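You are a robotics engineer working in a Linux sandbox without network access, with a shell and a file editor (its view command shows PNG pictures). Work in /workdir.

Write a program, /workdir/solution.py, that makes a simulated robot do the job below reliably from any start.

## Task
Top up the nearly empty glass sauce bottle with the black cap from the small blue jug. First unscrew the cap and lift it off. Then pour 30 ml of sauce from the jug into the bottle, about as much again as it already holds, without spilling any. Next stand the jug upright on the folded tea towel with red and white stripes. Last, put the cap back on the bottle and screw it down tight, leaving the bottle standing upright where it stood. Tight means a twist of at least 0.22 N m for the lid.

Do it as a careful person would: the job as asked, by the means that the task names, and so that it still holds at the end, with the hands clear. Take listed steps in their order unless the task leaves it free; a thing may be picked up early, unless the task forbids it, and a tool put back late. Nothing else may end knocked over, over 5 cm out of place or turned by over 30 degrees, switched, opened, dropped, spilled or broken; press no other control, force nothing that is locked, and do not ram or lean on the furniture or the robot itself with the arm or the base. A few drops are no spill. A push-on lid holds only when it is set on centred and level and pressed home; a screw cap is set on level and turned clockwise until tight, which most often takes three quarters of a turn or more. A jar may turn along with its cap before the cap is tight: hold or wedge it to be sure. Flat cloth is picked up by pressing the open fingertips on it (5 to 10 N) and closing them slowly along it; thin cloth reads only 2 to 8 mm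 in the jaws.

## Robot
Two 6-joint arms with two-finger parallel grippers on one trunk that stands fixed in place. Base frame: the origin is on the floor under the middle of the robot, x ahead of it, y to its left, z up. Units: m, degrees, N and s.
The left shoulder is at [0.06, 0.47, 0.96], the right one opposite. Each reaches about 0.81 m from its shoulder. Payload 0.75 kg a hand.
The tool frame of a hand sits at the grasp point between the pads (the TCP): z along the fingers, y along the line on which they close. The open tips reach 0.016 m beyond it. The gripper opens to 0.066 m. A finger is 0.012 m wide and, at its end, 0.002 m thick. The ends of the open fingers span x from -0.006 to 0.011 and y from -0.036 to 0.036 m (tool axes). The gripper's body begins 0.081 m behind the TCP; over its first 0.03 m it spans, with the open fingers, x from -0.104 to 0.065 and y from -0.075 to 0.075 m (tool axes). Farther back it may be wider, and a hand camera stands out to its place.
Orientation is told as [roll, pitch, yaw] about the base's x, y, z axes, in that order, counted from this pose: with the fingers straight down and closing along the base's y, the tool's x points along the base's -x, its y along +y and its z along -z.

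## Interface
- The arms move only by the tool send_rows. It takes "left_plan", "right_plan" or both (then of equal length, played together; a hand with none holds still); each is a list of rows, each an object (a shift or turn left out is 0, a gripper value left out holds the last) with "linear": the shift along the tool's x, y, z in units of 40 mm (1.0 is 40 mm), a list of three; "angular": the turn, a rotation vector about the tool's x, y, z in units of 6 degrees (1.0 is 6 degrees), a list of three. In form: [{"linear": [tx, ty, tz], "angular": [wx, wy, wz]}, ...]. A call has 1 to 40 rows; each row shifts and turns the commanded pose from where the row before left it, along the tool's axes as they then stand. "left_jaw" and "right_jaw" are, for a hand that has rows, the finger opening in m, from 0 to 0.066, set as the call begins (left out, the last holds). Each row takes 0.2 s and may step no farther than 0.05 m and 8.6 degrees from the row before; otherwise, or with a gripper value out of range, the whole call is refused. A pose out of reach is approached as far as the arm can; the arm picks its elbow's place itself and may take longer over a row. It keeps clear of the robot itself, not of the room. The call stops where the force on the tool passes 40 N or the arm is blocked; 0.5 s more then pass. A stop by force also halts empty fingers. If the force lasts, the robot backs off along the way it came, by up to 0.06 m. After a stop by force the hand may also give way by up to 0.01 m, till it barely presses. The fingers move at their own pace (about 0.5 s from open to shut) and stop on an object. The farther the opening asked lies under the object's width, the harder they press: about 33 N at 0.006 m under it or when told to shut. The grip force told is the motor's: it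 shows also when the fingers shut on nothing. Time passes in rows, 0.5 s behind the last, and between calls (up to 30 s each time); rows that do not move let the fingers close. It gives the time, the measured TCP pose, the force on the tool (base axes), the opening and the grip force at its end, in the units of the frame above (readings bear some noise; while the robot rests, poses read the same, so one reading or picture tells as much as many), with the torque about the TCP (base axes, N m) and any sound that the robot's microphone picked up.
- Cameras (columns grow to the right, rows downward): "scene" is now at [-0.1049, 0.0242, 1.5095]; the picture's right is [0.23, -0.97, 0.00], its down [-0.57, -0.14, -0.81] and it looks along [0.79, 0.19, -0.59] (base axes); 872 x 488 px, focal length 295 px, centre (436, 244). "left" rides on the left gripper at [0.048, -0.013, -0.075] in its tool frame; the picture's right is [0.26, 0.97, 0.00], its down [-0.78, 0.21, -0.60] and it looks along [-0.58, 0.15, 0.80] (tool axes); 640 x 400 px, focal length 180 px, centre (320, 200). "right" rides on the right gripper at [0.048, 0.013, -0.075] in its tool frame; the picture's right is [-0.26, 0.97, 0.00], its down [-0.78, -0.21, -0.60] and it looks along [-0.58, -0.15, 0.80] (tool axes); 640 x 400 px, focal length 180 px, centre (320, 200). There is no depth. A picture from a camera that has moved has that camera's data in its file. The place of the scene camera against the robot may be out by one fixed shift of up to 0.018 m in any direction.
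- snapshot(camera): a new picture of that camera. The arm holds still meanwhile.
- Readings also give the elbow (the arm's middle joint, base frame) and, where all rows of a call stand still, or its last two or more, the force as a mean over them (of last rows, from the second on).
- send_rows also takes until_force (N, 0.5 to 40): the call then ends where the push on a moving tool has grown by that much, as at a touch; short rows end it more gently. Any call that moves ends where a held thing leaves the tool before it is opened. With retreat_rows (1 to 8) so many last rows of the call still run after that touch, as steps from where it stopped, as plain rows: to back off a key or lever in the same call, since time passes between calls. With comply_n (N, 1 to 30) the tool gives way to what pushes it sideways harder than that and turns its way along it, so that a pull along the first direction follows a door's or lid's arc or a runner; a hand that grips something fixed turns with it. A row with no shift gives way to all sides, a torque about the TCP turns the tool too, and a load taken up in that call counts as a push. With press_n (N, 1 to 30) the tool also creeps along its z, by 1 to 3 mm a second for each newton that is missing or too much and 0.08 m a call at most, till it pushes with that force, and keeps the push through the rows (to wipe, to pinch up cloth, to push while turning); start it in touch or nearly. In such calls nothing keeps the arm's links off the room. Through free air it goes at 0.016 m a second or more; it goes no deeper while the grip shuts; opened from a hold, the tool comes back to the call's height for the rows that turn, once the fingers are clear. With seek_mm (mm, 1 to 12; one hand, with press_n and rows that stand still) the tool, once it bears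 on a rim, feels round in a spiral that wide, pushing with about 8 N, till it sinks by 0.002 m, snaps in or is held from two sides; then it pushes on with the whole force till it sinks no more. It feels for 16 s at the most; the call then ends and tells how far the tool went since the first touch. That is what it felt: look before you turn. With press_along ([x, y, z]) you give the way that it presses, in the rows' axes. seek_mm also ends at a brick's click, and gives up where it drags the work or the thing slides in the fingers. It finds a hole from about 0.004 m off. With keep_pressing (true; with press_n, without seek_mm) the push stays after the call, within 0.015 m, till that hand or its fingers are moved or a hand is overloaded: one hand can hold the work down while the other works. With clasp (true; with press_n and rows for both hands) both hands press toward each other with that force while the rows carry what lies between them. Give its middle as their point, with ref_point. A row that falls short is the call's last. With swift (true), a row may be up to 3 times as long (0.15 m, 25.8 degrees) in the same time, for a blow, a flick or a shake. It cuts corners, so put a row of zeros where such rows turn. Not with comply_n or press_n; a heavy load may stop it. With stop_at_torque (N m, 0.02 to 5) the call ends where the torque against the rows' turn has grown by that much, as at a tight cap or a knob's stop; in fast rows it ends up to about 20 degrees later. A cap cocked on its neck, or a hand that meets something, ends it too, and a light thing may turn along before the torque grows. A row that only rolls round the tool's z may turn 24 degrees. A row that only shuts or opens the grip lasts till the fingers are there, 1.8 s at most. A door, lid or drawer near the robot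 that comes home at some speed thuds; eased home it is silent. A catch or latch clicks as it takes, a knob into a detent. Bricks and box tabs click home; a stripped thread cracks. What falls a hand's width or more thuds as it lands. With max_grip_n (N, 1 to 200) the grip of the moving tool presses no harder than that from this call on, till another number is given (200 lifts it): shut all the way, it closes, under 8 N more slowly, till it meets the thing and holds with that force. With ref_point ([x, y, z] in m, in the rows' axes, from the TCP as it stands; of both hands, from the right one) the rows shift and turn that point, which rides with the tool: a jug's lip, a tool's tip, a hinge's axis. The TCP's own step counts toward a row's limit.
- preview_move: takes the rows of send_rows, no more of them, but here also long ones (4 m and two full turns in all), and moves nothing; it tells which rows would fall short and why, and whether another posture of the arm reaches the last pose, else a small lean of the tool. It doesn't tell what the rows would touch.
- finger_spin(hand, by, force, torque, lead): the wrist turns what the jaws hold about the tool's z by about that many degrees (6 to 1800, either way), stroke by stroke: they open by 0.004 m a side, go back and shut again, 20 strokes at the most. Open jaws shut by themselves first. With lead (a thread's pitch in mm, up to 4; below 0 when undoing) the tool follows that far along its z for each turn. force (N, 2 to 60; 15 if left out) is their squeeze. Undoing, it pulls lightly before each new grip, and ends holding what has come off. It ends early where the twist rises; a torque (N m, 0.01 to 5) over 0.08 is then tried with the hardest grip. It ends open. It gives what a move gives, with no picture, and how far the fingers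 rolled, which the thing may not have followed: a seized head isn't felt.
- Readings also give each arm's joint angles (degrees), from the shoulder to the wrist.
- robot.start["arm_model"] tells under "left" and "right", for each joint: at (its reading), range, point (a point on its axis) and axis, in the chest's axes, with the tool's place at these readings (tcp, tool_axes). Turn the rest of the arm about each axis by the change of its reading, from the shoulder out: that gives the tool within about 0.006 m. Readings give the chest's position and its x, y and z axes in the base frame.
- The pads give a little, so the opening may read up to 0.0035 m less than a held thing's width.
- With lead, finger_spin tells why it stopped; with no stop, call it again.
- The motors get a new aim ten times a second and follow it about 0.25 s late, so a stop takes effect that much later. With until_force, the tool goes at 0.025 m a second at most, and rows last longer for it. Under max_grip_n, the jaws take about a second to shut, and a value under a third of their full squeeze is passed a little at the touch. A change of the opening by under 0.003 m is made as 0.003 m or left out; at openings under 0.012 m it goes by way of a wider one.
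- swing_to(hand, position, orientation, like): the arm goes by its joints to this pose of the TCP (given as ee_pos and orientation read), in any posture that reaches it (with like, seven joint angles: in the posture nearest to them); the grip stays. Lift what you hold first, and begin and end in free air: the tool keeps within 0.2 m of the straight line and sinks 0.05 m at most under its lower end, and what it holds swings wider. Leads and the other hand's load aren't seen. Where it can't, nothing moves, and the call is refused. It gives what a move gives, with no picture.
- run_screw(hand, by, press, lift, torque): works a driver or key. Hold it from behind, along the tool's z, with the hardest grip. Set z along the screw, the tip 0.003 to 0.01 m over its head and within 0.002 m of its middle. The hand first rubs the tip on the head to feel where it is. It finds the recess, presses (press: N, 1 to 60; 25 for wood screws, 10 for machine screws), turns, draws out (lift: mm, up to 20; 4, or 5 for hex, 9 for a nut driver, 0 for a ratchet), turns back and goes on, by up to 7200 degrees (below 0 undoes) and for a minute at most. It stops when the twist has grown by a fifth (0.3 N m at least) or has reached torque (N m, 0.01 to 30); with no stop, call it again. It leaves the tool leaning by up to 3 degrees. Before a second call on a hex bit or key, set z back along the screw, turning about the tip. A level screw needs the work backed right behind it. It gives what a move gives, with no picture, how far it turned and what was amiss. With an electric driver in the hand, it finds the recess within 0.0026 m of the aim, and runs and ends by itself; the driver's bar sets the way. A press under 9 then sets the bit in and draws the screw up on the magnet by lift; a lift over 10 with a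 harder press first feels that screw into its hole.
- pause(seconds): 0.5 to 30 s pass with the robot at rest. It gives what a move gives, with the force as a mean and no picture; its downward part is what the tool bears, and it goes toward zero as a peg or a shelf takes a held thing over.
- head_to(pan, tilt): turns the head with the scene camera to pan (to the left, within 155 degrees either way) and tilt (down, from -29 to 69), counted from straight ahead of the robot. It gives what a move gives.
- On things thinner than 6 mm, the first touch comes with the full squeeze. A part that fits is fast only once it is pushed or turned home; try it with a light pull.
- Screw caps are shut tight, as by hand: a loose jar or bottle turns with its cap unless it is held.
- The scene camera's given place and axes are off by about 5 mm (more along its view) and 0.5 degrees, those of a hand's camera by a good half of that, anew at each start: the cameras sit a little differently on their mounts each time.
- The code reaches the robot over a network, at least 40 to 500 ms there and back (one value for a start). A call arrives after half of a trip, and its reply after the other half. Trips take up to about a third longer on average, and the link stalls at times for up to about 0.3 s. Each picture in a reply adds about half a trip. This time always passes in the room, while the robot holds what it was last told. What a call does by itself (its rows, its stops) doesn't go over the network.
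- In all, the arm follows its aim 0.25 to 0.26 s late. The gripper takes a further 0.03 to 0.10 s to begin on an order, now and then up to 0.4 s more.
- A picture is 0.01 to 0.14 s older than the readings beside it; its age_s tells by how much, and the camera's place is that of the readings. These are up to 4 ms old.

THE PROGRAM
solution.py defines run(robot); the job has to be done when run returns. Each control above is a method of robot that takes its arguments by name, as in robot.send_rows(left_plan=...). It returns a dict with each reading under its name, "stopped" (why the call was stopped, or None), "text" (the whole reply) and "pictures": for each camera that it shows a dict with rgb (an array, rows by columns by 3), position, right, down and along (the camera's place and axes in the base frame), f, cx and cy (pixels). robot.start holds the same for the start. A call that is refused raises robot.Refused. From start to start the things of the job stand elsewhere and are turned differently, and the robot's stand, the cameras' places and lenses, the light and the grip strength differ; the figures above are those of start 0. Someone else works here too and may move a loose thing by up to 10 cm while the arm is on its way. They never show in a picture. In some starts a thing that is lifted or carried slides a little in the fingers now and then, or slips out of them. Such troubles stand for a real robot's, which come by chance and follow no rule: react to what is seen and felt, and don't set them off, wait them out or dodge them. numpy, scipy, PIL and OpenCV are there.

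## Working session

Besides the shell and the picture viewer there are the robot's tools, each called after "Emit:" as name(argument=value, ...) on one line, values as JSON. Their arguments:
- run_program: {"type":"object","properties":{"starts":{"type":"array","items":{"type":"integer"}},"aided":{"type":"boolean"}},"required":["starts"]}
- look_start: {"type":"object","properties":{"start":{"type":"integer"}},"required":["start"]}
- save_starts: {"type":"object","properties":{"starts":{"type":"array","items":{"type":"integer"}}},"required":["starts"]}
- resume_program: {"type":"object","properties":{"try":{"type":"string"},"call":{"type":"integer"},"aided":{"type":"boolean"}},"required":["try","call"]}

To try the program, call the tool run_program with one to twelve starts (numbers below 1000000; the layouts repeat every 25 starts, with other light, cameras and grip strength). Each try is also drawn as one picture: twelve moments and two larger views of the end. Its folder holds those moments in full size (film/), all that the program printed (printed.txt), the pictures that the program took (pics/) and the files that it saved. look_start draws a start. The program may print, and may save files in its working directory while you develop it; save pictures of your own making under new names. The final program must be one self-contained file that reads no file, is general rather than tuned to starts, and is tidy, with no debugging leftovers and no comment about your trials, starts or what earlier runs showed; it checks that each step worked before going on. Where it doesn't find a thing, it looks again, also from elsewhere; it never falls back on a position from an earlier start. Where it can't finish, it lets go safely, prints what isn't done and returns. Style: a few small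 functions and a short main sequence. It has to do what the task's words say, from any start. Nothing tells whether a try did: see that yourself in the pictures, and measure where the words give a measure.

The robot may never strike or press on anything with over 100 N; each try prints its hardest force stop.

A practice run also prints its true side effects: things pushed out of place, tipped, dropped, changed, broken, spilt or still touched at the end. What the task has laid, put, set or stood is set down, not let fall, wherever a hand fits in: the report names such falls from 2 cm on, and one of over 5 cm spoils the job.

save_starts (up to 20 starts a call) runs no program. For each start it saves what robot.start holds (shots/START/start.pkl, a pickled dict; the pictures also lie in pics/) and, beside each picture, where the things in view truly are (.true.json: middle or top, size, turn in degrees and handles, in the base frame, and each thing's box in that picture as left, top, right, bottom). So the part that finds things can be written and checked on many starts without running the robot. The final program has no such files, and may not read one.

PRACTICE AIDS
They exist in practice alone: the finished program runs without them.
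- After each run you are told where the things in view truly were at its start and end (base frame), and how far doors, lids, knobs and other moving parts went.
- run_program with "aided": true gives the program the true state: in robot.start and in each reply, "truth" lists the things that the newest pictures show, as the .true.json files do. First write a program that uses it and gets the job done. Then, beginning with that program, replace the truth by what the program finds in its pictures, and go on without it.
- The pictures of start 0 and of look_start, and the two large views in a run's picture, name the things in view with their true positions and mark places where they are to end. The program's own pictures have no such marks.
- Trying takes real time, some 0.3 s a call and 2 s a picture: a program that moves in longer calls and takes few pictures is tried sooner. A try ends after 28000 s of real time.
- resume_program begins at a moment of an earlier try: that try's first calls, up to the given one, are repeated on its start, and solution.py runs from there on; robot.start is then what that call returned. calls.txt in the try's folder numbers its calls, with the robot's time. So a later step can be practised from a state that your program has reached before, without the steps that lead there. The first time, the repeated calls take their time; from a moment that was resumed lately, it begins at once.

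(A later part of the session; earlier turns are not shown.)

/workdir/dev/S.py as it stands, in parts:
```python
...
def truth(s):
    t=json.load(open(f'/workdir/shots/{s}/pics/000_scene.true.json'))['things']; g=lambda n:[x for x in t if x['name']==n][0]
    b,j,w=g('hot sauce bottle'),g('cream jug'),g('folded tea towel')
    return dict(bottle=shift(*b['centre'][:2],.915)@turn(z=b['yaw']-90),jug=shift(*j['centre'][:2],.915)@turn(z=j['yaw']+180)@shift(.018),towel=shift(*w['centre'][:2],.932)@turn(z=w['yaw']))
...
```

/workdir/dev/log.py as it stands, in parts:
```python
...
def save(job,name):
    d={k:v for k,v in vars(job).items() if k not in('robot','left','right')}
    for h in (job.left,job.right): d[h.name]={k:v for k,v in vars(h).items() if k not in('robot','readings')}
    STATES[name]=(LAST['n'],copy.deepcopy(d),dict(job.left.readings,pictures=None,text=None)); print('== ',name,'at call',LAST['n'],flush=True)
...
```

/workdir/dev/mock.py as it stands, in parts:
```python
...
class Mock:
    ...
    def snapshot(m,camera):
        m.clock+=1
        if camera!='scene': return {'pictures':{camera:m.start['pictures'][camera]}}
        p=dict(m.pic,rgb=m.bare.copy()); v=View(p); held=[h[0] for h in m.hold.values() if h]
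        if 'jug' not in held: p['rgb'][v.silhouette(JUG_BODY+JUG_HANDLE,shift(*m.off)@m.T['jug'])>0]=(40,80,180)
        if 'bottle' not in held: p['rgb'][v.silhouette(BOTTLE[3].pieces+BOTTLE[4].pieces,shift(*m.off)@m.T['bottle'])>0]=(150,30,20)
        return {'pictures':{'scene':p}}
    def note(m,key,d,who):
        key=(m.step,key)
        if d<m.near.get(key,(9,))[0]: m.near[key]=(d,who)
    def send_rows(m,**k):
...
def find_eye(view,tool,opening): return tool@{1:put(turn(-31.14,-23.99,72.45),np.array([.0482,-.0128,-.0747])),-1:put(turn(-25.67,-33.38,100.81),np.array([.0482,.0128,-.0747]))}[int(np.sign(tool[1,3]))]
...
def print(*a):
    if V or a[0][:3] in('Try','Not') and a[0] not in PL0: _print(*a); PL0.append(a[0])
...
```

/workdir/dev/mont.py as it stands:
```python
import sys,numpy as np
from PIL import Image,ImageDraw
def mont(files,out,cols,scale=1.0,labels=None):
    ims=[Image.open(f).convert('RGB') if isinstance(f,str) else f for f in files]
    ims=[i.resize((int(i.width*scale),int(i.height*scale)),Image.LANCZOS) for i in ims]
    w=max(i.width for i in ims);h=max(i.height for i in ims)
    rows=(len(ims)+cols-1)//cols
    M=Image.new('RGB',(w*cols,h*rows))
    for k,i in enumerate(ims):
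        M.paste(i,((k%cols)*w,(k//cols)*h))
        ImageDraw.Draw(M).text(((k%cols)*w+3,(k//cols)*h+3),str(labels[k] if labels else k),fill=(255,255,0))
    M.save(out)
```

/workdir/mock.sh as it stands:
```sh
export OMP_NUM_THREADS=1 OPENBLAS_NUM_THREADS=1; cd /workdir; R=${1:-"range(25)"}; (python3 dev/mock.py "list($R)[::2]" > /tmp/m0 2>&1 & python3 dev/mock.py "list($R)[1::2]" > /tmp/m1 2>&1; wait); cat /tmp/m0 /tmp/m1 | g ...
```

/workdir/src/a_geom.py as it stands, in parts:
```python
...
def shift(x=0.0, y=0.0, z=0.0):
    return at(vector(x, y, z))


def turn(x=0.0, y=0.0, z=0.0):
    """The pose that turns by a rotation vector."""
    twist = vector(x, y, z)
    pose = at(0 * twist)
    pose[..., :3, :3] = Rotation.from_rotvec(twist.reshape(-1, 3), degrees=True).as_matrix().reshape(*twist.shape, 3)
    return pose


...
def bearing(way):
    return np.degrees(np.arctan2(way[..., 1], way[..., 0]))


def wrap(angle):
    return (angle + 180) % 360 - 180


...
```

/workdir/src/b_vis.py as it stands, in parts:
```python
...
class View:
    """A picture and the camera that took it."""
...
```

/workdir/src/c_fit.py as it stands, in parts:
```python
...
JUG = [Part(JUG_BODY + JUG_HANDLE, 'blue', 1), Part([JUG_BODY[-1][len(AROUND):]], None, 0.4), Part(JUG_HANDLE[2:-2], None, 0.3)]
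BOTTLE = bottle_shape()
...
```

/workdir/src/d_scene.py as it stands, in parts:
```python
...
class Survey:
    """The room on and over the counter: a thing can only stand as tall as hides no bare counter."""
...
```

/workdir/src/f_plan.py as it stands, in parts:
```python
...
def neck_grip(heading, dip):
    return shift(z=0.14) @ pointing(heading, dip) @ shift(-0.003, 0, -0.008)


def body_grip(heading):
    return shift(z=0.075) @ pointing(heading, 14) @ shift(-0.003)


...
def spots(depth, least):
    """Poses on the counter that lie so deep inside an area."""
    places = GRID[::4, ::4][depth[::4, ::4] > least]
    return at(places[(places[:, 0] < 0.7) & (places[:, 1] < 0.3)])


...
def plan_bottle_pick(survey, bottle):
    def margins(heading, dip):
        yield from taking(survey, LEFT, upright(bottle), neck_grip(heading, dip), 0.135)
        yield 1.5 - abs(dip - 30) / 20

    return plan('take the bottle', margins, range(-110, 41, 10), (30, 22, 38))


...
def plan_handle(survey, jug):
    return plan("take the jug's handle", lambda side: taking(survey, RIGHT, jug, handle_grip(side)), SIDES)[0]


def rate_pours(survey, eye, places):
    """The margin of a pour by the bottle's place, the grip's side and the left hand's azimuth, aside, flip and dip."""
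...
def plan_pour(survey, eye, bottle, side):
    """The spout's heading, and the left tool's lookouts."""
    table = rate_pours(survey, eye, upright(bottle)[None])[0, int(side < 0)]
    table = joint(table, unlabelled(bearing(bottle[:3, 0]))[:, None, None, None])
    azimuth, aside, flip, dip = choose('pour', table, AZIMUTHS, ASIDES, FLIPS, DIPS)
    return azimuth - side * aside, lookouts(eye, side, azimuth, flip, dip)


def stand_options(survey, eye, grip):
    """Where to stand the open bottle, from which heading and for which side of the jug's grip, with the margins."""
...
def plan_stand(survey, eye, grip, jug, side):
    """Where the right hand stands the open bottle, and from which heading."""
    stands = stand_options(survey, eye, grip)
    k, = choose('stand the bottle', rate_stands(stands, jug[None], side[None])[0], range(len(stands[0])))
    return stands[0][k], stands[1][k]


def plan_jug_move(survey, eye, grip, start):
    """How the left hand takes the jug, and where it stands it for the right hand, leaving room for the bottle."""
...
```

View /tmp/a.png

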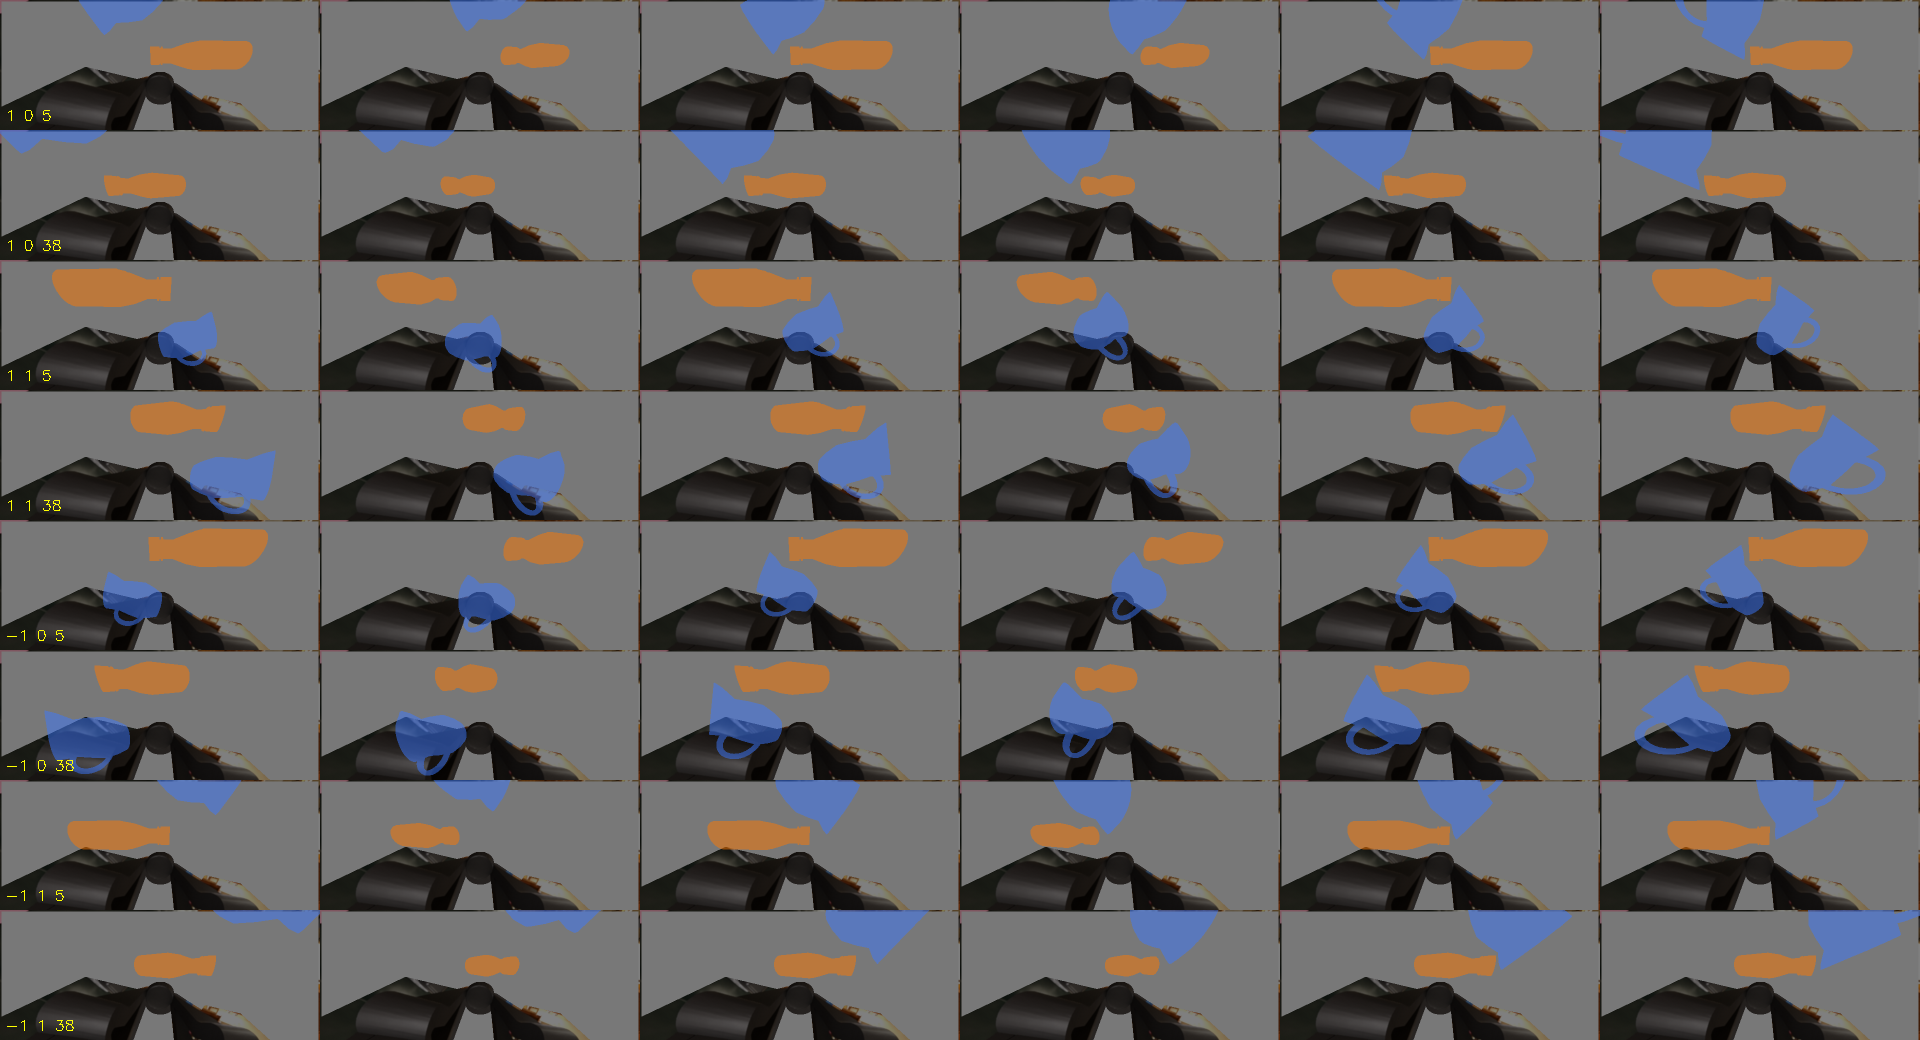

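```bash
cd /workdir; sed -i "s/if d<m.near.get(key,(9,))\[0\]: m.near/if not who.split('\/')[-1].startswith('grip') and d<m.near.get(key,(9,))[0]: m.near/" dev/mock.py; time ./mock.sh | cut -c1-600
```

```text
== 0  20s off 3 yaw -0 movejug=0.04 jug[0.52 0.1 ]h0.165 takehan=0.55 standbot=0.15 pourpou=0.43[75,90,0,38] takebot=0.48
    lift_bottle:bottle-jug=5(hoist/lift/bend7) stand_bottle:bottle-towel=12(set_down/lower64) pour:R-towel=18(grasp/take/move80) screw_on:bottle-towel=14(lift_off/lift/bend131) move_jug:lboth=-9deg(set_down/lower39) visliftBlift_off=0.27 vismoveJlift_off=0.23 vispourJlift_off=0.52 vispourJalign=0.02 vispourJsecond=0.02 vispourJtrack=0.09 visretuBreturn_bottle=0.26
== 2  29s off 4 yaw 80 movejug=0.38 jug[0.34 0.04]h0.165 standbot=0.56 pourpou=0.62[105,75,1,38] pourpou=0.67[105,75,1,38]
    visliftBlift_off=0.26 vispourJlift_off=0.52 vispourJsecond=0.47
== 4  23s off 4 yaw 90 movejug=0.17 jug[0.36 0.02]h0.065 standbot=0.22 pourpou=0.35[105,75,1,38] standtow=0.57
    visliftBlift_off=0.22 vispourJlift_off=0.52 vispourJsecond=0.47 visretuBreturn_bottle=0.29
== 6  23s off 5 yaw 0 movejug=0.35 jug[0.38 0.12]h0.065 standbot=0.41 pourpou=0.54[105,60,1,38] pourpou=0.63[90,75,1,38]
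    move_jug:jug-stamp=16(hoist/lift/bend24) move_jug:L-stamp=17(set_down/lower34) vispourJtake=0.48 vispourJlift_off=0.34 vispourJalign=0.04 vispourJsecond=0.04 vispourJtrack=0.12 visrestJrest_jug=0.34
== 8  18s off 4 yaw -0 movejug=0.36 jug[0.34 0.04]h0.165 standbot=0.56 pourpou=0.63[135,105,0,38] pourpou=0.67[135,105,0,38]
    visliftBlift_off=0.26 vismoveJlift_off=0.21 vispourJlift_off=0.52 vispourJalign=0.01 vispourJsecond=0.02 vispourJtrack=0.07 visretuBreturn_bottle=0.26
Trying to stand the jug where the right hand can take its handle: no room to take the jug.
Traceback (most recent call last):
  File "/workdir/dev/mock.py", line 123, in <module>
    M=Mock(s); M.vis={}; PL=[]; PL0=[]; t0=time.time(); run(M)
                                                        ~~~^^^
  File "/workdir/src/g_job.py", line 485, in run
    give_up(job)
    ~~~~~~~^^^^^
  File "/workdir/src/g_job.py", line 475, in give_up
    set_down(hand, job.drift @ plan_anywhere(Survey(scene(job)), hand.side, grip) @ grip, 0.2)
    ~~~~~~~~^^^^^^^^^^^^^^^^^^^^^^^^^^^^^^^^^^^^^^^^^^^^^^^^^^^^^^^^^^^^^^^^^^^^^^^^^^^^^^^^^^
  File "/workdir/src/g_job.py", line 94, in set_down
    hand.haul(raised(hand.side, tool, height), 0.022, 4.5)
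    ~~~~~~~~~^^^^^^^^^^^^^^^^^^^^^^^^^^^^^^^^^^^^^^^^^^^^^
  File "/workdir/src/e_hand.py", line 131, in haul
    self.move(folded(self.side, pose, BENT), 0.01, step, angle)
    ~~~~~~~~~^^^^^^^^^^^^^^^^^^^^^^^^^^^^^^^^^^^^^^^^^^^^^^^^^^
  File "/workdir/src/e_hand.py", line 87, in move
    self.follow(path)
    ~~~~~~~~~~~^^^^^^
  File "/workdir/src/e_hand.py", line 68, in follow
    stopped = self.send([row for pair in zip(aims, aims[1:]) for row in rows_between(*pair)], jaw)
  File "/workdir/src/e_hand.py", line 50, in send
    self.readings.update(self.robot.send_rows(**{self.name + '_plan': rows[first:first + 40]}, **options))
                         ~~~~~~~~~~~~~~~~~~~~^^^^^^^^^^^^^^^^^^^^^^^^^^^^^^^^^^^^^^^^^^^^^^^^^^^^^^^^^^^^
  File "/workdir/dev/mock.py", line 54, in send_rows
    while f.f_code.co_name!='attempt': names.append(f.f_code.co_name); f=f.f_back
          ^^^^^^^^
AttributeError: 'NoneType' object has no attribute 'f_code'
Trying to stand the jug where the right hand can take its handle: no room to move the jug.
Traceback (most recent call last):
  File "/workdir/dev/mock.py", line 123, in <module>
    M=Mock(s); M.vis={}; PL=[]; PL0=[]; t0=time.time(); run(M)
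                                                        ~~~^^^
  File "/workdir/src/g_job.py", line 485, in run
    give_up(job)
    ~~~~~~~^^^^^
  File "/workdir/src/g_job.py", line 475, in give_up
    set_down(hand, job.drift @ plan_anywhere(Survey(scene(job)), hand.side, grip) @ grip, 0.2)
    ~~~~~~~~^^^^^^^^^^^^^^^^^^^^^^^^^^^^^^^^^^^^^^^^^^^^^^^^^^^^^^^^^^^^^^^^^^^^^^^^^^^^^^^^^^
  File "/workdir/src/g_job.py", line 94, in set_down
    hand.haul(raised(hand.side, tool, height), 0.022, 4.5)
    ~~~~~~~~~^^^^^^^^^^^^^^^^^^^^^^^^^^^^^^^^^^^^^^^^^^^^^
  File "/workdir/src/e_hand.py", line 131, in haul
    self.move(folded(self.side, pose, BENT), 0.01, step, angle)
    ~~~~~~~~~^^^^^^^^^^^^^^^^^^^^^^^^^^^^^^^^^^^^^^^^^^^^^^^^^^
  File "/workdir/src/e_hand.py", line 87, in move
    self.follow(path)
    ~~~~~~~~~~~^^^^^^
  File "/workdir/src/e_hand.py", line 68, in follow
    stopped = self.send([row for pair in zip(aims, aims[1:]) for row in rows_between(*pair)], jaw)
  File "/workdir/src/e_hand.py", line 50, in send
    self.readings.update(self.robot.send_rows(**{self.name + '_plan': rows[first:first + 40]}, **options))
                         ~~~~~~~~~~~~~~~~~~~~^^^^^^^^^^^^^^^^^^^^^^^^^^^^^^^^^^^^^^^^^^^^^^^^^^^^^^^^^^^^
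  File "/workdir/dev/mock.py", line 54, in send_rows
    while f.f_code.co_name!='attempt': names.append(f.f_code.co_name); f=f.f_back
          ^^^^^^^^
AttributeError: 'NoneType' object has no attribute 'f_code'
real	1m56.435s
user	2m4.451s
sys	0m1.518s
```

```bash
cd /workdir; sed -i "s/while f.f_code.co_name!='attempt'/while f.f_code.co_name not in('attempt','run')/" dev/mock.py; python3 - <<'E'
from PIL import Image,ImageDraw
ims=[]
for s in range(25):
    im=Image.open(f'/workdir/shots/{s}/pics/000_scene.png').convert('RGB').crop((270,110,700,380)).resize((380,239)); ImageDraw.Draw(im).text((4,4),str(s),fill=(255,255,0)); ims.append(im)
W=Image.new('RGB',(1900,239*5))
for i,im in enumerate(ims): W.paste(im,(380*(i%5),239*(i//5)))
W.save('/tmp/a.png')
E
cd dev; python3 - <<'E'
from S import *
for s in range(25):
    t=truth(s); print(s,*[f"{k}{t[k][:2,3].round(2)} {bearing(t[k][:3,0]):.0f}" for k in t])
E
```

```text
0 bottle[0.54 0.1 ] 34 jug[0.5  0.19] -0 towel[ 0.37 -0.09] 151
1 bottle[0.55 0.11] 143 jug[0.5  0.25] -0 towel[ 0.45 -0.06] 110
2 bottle[ 0.4 -0. ] -99 jug[0.53 0.11] 1 towel[ 0.55 -0.21] 176
3 bottle[0.57 0.14] 151 jug[0.34 0.2 ] 94 towel[ 0.4  -0.01] -97
4 bottle[0.43 0.07] -150 jug[0.53 0.08] -94 towel[ 0.5  -0.24] -133
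5 bottle[0.6  0.15] 26 jug[0.55 0.27] -16 towel[ 0.44 -0.07] -155
6 bottle[0.54 0.16] 137 jug[0.37 0.12] 153 towel[ 0.52 -0.09] -88
7 bottle[0.51 0.03] -55 jug[0.53 0.16] 2 towel[ 0.46 -0.13] -87
8 bottle[0.44 0.06] 137 jug[0.57 0.11] 9 towel[ 0.51 -0.1 ] -3
9 bottle[0.5  0.05] -135 jug[0.58 0.16] 176 towel[ 0.49 -0.16] 109
10 bottle[0.46 0.1 ] -80 jug[0.62 0.05] -74 towel[ 0.49 -0.29] 123
11 bottle[0.63 0.23] 147 jug[0.44 0.25] 71 towel[ 0.42 -0.01] 144
12 bottle[0.4  0.01] -94 jug[0.5  0.17] -0 towel[ 0.35 -0.17] -152
13 bottle[0.56 0.1 ] -14 jug[0.48 0.24] -4 towel[ 0.5 -0.1] -44
14 bottle[0.42 0.06] -117 jug[0.59 0.14] 14 towel[ 0.52 -0.14] 0
15 bottle[0.41 0.09] 146 jug[0.59 0.16] -4 towel[ 0.41 -0.1 ] -141
16 bottle[0.6  0.05] 85 jug[0.48 0.18] -75 towel[ 0.4  -0.09] -84
17 bottle[ 0.42 -0.06] -29 jug[0.5  0.09] -0 towel[ 0.48 -0.19] -90
18 bottle[ 0.53 -0.05] -118 jug[0.59 0.09] -7 towel[ 0.46 -0.25] 129
19 bottle[0.36 0.04] 12 jug[0.55 0.12] 33 towel[ 0.36 -0.14] 73
20 bottle[0.61 0.15] 64 jug[0.47 0.18] -43 towel[ 0.53 -0.07] 142
21 bottle[0.66 0.29] -72 jug[0.55 0.28] -32 towel[0.43 0.03] -108
22 bottle[0.5  0.06] -97 jug[0.37 0.19] -179 towel[ 0.49 -0.12] -17
23 bottle[ 0.42 -0.  ] -30 jug[0.41 0.13] 0 towel[ 0.4 -0.2] 77
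24 bottle[0.46 0.03] 122 jug[0.5  0.14] 0 towel[ 0.36 -0.16] 66
```

View /tmp/a.png

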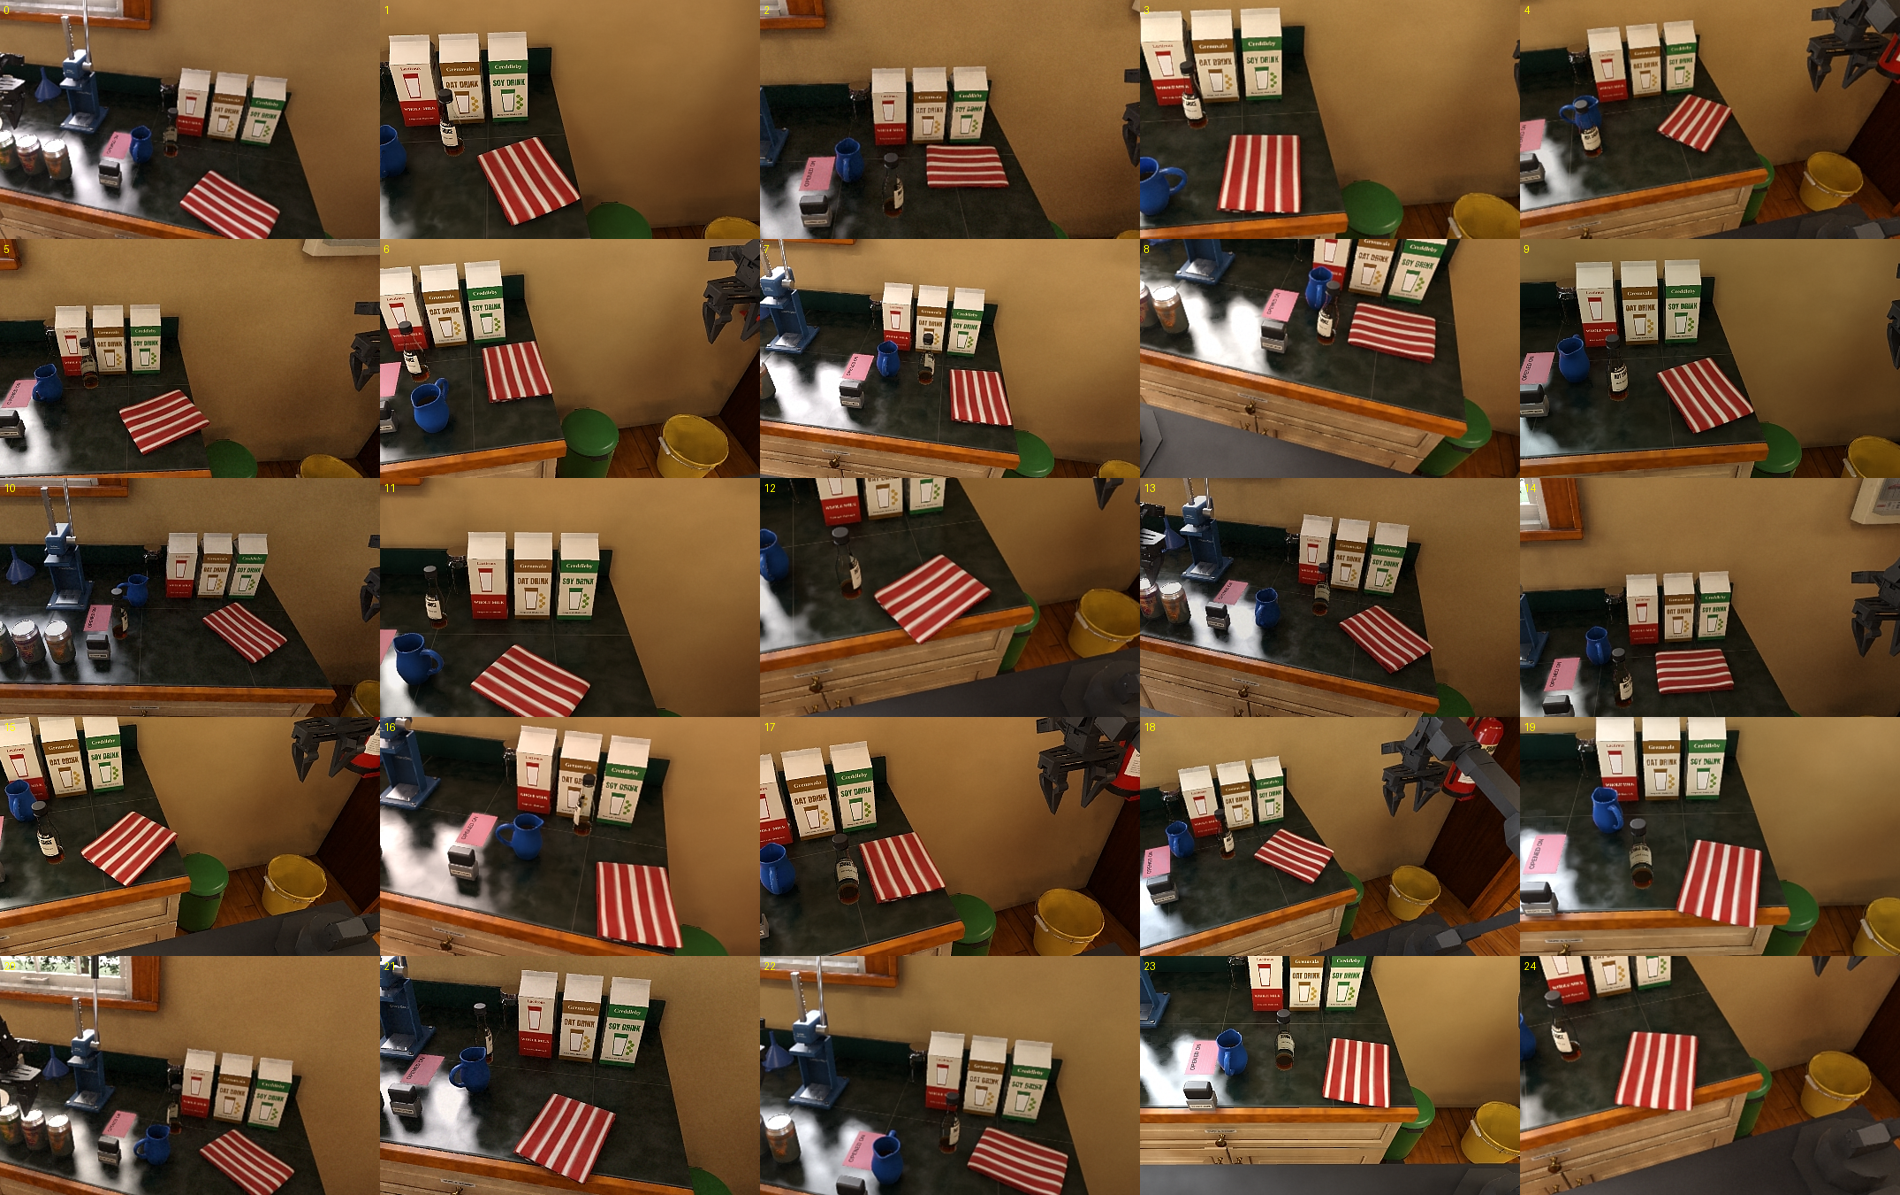

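```bash
cd /workdir; cat > dev/y3.py <<'E'
# planner only; run through mock's EXTRA
def explain():
    pass
def run(M):
    M.step='x'; eye=find_eye(None,np.eye(4)+shift(y=1)-np.eye(4),0); eye=inv(shift(y=1))@eye
    view=View(M.pic); B=shift(*M.off)@M.T['bottle']; J=shift(*M.off)@M.T['jug']
    h,d=plan_bottle_pick(Survey(view,[(BOTTLE,B)]),B); grip0=neck_grip(h,d)
    label=-bearing(grip0[:3,2]-0)+bearing(B[:3,0]); label=-(h-bearing(B[:3,0])); hd=-55+np.clip(wrap(-40-label),-30,40); lab=hd+label
    grip=turn(z=-lab)@body_grip(90)
    M.hold['right']=('bottle',None); view=View(M.snapshot('scene')['pictures']['scene']); sv=Survey(view,[(JUG,J)])
    out=[f'label {wrap(lab):.0f}']
    P=spots(sv.ground,.035); T=rate_pours(sv,eye,P)
    out.append('pours '+' '.join(f'{s}{f}:{T[:,i,:,:,f].max():.2f}' for i,s in enumerate('+-') for f in(0,1)))
    try:
        st=stand_options(sv,eye,grip); out.append('stand '+' '.join(f"{s}:{st[3][st[2]==s].max(initial=-9):.2f}" for s in(1,-1)))
        g,j=plan_jug_move(sv,eye,grip,J); out.append(f'jug {j[:2,3].round(2)} {bearing(j[:3,0]):.0f}')
        side=plan_handle(sv,j); pl,hd=plan_stand(sv,eye,grip,j,side); out.append(f'side {side} bottle {pl[:2,3].round(2)} hd {hd}')
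        plan_pour(sv,eye,pl@turn(z=hd-bearing(grip[:3,2])),side)
    except Trouble as t: out.append(str(t))
    PL.extend(['|',*out])
E
EXTRA="$(cat dev/y3.py)" ./mock.sh | cut -c1-300 | sed 's/off 0 yaw 0//'
```

```text
== 0  6s  movejug=0.04 takehan=0.59 standbot=0.14 pourpou=0.44[75,90,0,38] | label -71 pours +0:0.44 +1:0.39 -0:0.48 -1:0.43 stand 1:0.16 -1:0.17 jug [0.52 0.1 ] 15 side 1 bottle [0.32 0.08] hd 30
== 2  9s off 0 yaw -0 movejug=0.38 pourpou=0.68[105,75,1,38] | label -104 pours +0:0.76 +1:0.74 -0:0.63 -1:0.72 stand 1:0.66 -1:0.66 jug [0.34 0.04] -45 side 1 bottle [ 0.34 -0.1 ] hd 80
== 4  6s  movejug=0.17 standbot=0.23 pourpou=0.36[105,75,1,38] | label -175 pours +0:0.53 +1:0.67 -0:0.30 -1:0.57 stand 1:0.29 -1:0.31 jug [0.36 0.02] -45 side 1 bottle [ 0.34 -0.1 ] hd 90
== 6  6s off 0 yaw -0 movejug=0.35 standbot=0.47 pourpou=0.64[90,75,1,38] | label 52 pours +0:0.78 +1:0.74 -0:0.64 -1:0.72 stand 1:0.57 -1:0.51 jug [0.38 0.12] 75 side -1 bottle [ 0.34 -0.1 ] hd 20
== 8  7s off 0 yaw -0 movejug=0.36 standbot=0.59 pourpou=0.68[135,105,0,38] | label 42 pours +0:0.74 +1:0.73 -0:0.55 -1:0.71 stand 1:0.62 -1:0.61 jug [0.34 0.04] -45 side 1 bottle [ 0.34 -0.1 ] hd 30
== 10  3s  takebot=0.06 | label -115 pours +0:0.47 +1:0.67 -0:0.14 -1:0.50 stand 1:0.50 -1:0.40 no room to take the jug
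== 12  6s off 0 yaw -0 | label -99 pours +0:0.44 +1:0.52 -0:0.33 -1:0.40 stand 1:0.16 -1:0.12 no room to move the jug
== 14  6s  movejug=0.24 standbot=0.42 pourpou=0.57[105,75,1,38] | label -152 pours +0:0.55 +1:0.72 -0:0.33 -1:0.58 stand 1:0.51 -1:0.44 jug [0.34 0.02] -30 side 1 bottle [ 0.34 -0.1 ] hd 90
== 16  5s off 0 yaw -0 takebot=0.29 movejug=0.03 takehan=0.57 standbot=0.36 pourpou=0.53[105,105,0,38] | label 0 pours +0:0.65 +1:0.40 -0:0.38 -1:0.42 stand 1:0.36 -1:0.32 jug [0.56 0.06] 15 side 1 bottle [0.32 0.06] hd 20
== 18  8s  movejug=0.12 standbot=0.58 pourpou=0.66[105,90,1,38] | label -103 pours +0:0.75 +1:0.73 -0:0.66 -1:0.70 stand 1:0.59 -1:0.48 jug [0.34 0.2 ] -15 side 1 bottle [ 0.36 -0.06] hd 70
== 20  3s off 0 yaw -0 movejug=0.03 standbot=0.32 pourpou=0.42[120,105,0,5] | label 49 pours +0:0.53 +1:0.60 -0:0.36 -1:0.09 stand 1:0.32 -1:0.12 jug [0.42 0.06] -45 side 1 bottle [ 0.38 -0.18] hd 20
== 22  6s off 0 yaw -0 movejug=0.32 standbot=0.41 pourpou=0.69[90,75,1,38] | label -122 pours +0:0.74 +1:0.70 -0:0.65 -1:0.71 stand 1:0.50 -1:0.47 jug [0.34 0.1 ] 75 side -1 bottle [ 0.34 -0.1 ] hd 70
== 24  5s  | label 27 pours +0:0.55 +1:0.62 -0:0.48 -1:0.43 stand 1:0.16 -1:0.12 no room to move the jug
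== 1  2s  | label 48 pours +0:0.52 +1:0.40 -0:0.55 -1:0.43 stand 1:0.26 -1:0.26 no room to move the jug
== 3  2s  | label 126 pours +0:-0.03 +1:-0.06 -0:-0.57 -1:-0.57 no room to stand the bottle
== 5  4s  | label -79 pours +0:0.46 +1:0.37 -0:0.45 -1:0.24 stand 1:0.31 -1:0.31 no room to move the jug
== 7  6s  movejug=0.21 standbot=0.31 pourpou=0.45[105,105,0,38] | label -95 pours +0:0.50 +1:0.53 -0:0.43 -1:0.31 stand 1:0.36 -1:0.30 jug [0.34 0.14] -30 side 1 bottle [0.34 0.02] hd 40
== 9  6s off 0 yaw -0 movejug=0.06 takehan=0.50 standbot=0.13 pourpou=0.40[90,60,0,25] | label -140 pours +0:0.62 +1:0.47 -0:0.41 -1:0.18 stand 1:0.31 -1:0.24 jug [0.52 0.1 ] 135 side -1 bottle [ 0.38 -0.02] hd 80
== 11  6s  movejug=0.25 standbot=0.42 pourpou=0.58[105,90,0,5] | label 42 pours +0:0.64 +1:0.41 -0:0.50 -1:0.27 stand 1:0.42 -1:0.38 jug [0.34 0.12] -30 side 1 bottle [ 0.34 -0.16] hd 20
== 13  5s off 0 yaw -0 movejug=0.21 standbot=0.28 pourpou=0.41[105,105,0,25] | label -95 pours +0:0.49 +1:0.40 -0:0.33 -1:0.12 stand 1:0.29 -1:0.15 jug [0.42 0.14] -30 side 1 bottle [ 0.4  -0.02] hd 30
== 15  5s off 0 yaw -0 movejug=0.16 takehan=0.59 standbot=0.38 pourpou=0.54[90,105,0,38] | label 51 pours +0:0.61 +1:0.36 -0:0.51 -1:0.42 stand 1:0.38 -1:0.31 jug [0.56 0.06] 15 side 1 bottle [0.34 0.06] hd 20
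== 17  7s off 0 yaw -0 movejug=0.21 standbot=0.48 pourpou=0.66[105,90,1,38] | label -84 pours +0:0.75 +1:0.70 -0:0.54 -1:0.70 stand 1:0.56 -1:0.44 jug [0.36 0.06] -45 side 1 bottle [ 0.36 -0.06] hd 40
== 19  6s  movejug=0.06 takehan=0.57 standbot=0.15 pourpou=0.39[120,120,0,38] | label -73 pours +0:0.57 +1:0.41 -0:0.40 -1:0.43 stand 1:0.20 -1:0.11 jug [0.58 0.04] 15 side 1 bottle [0.38 0.  ] hd 40
== 21  4s  takebot=0.51 movejug=0.16 takehan=0.39 standbot=0.37 pourpou=0.46[120,105,0,5] | label -97 pours +0:0.64 +1:0.61 -0:0.50 -1:0.58 stand 1:0.54 -1:0.38 jug [0.46 0.18] 0 side 1 bottle [ 0.42 -0.14] hd 110
== 23  8s off 0 yaw -0 movejug=0.26 standbot=0.42 pourpou=0.56[90,105,0,38] | label -95 pours +0:0.70 +1:0.69 -0:0.66 -1:0.53 stand 1:0.49 -1:0.44 jug [0.54 0.08] 15 side 1 bottle [0.34 0.06] hd 20
```

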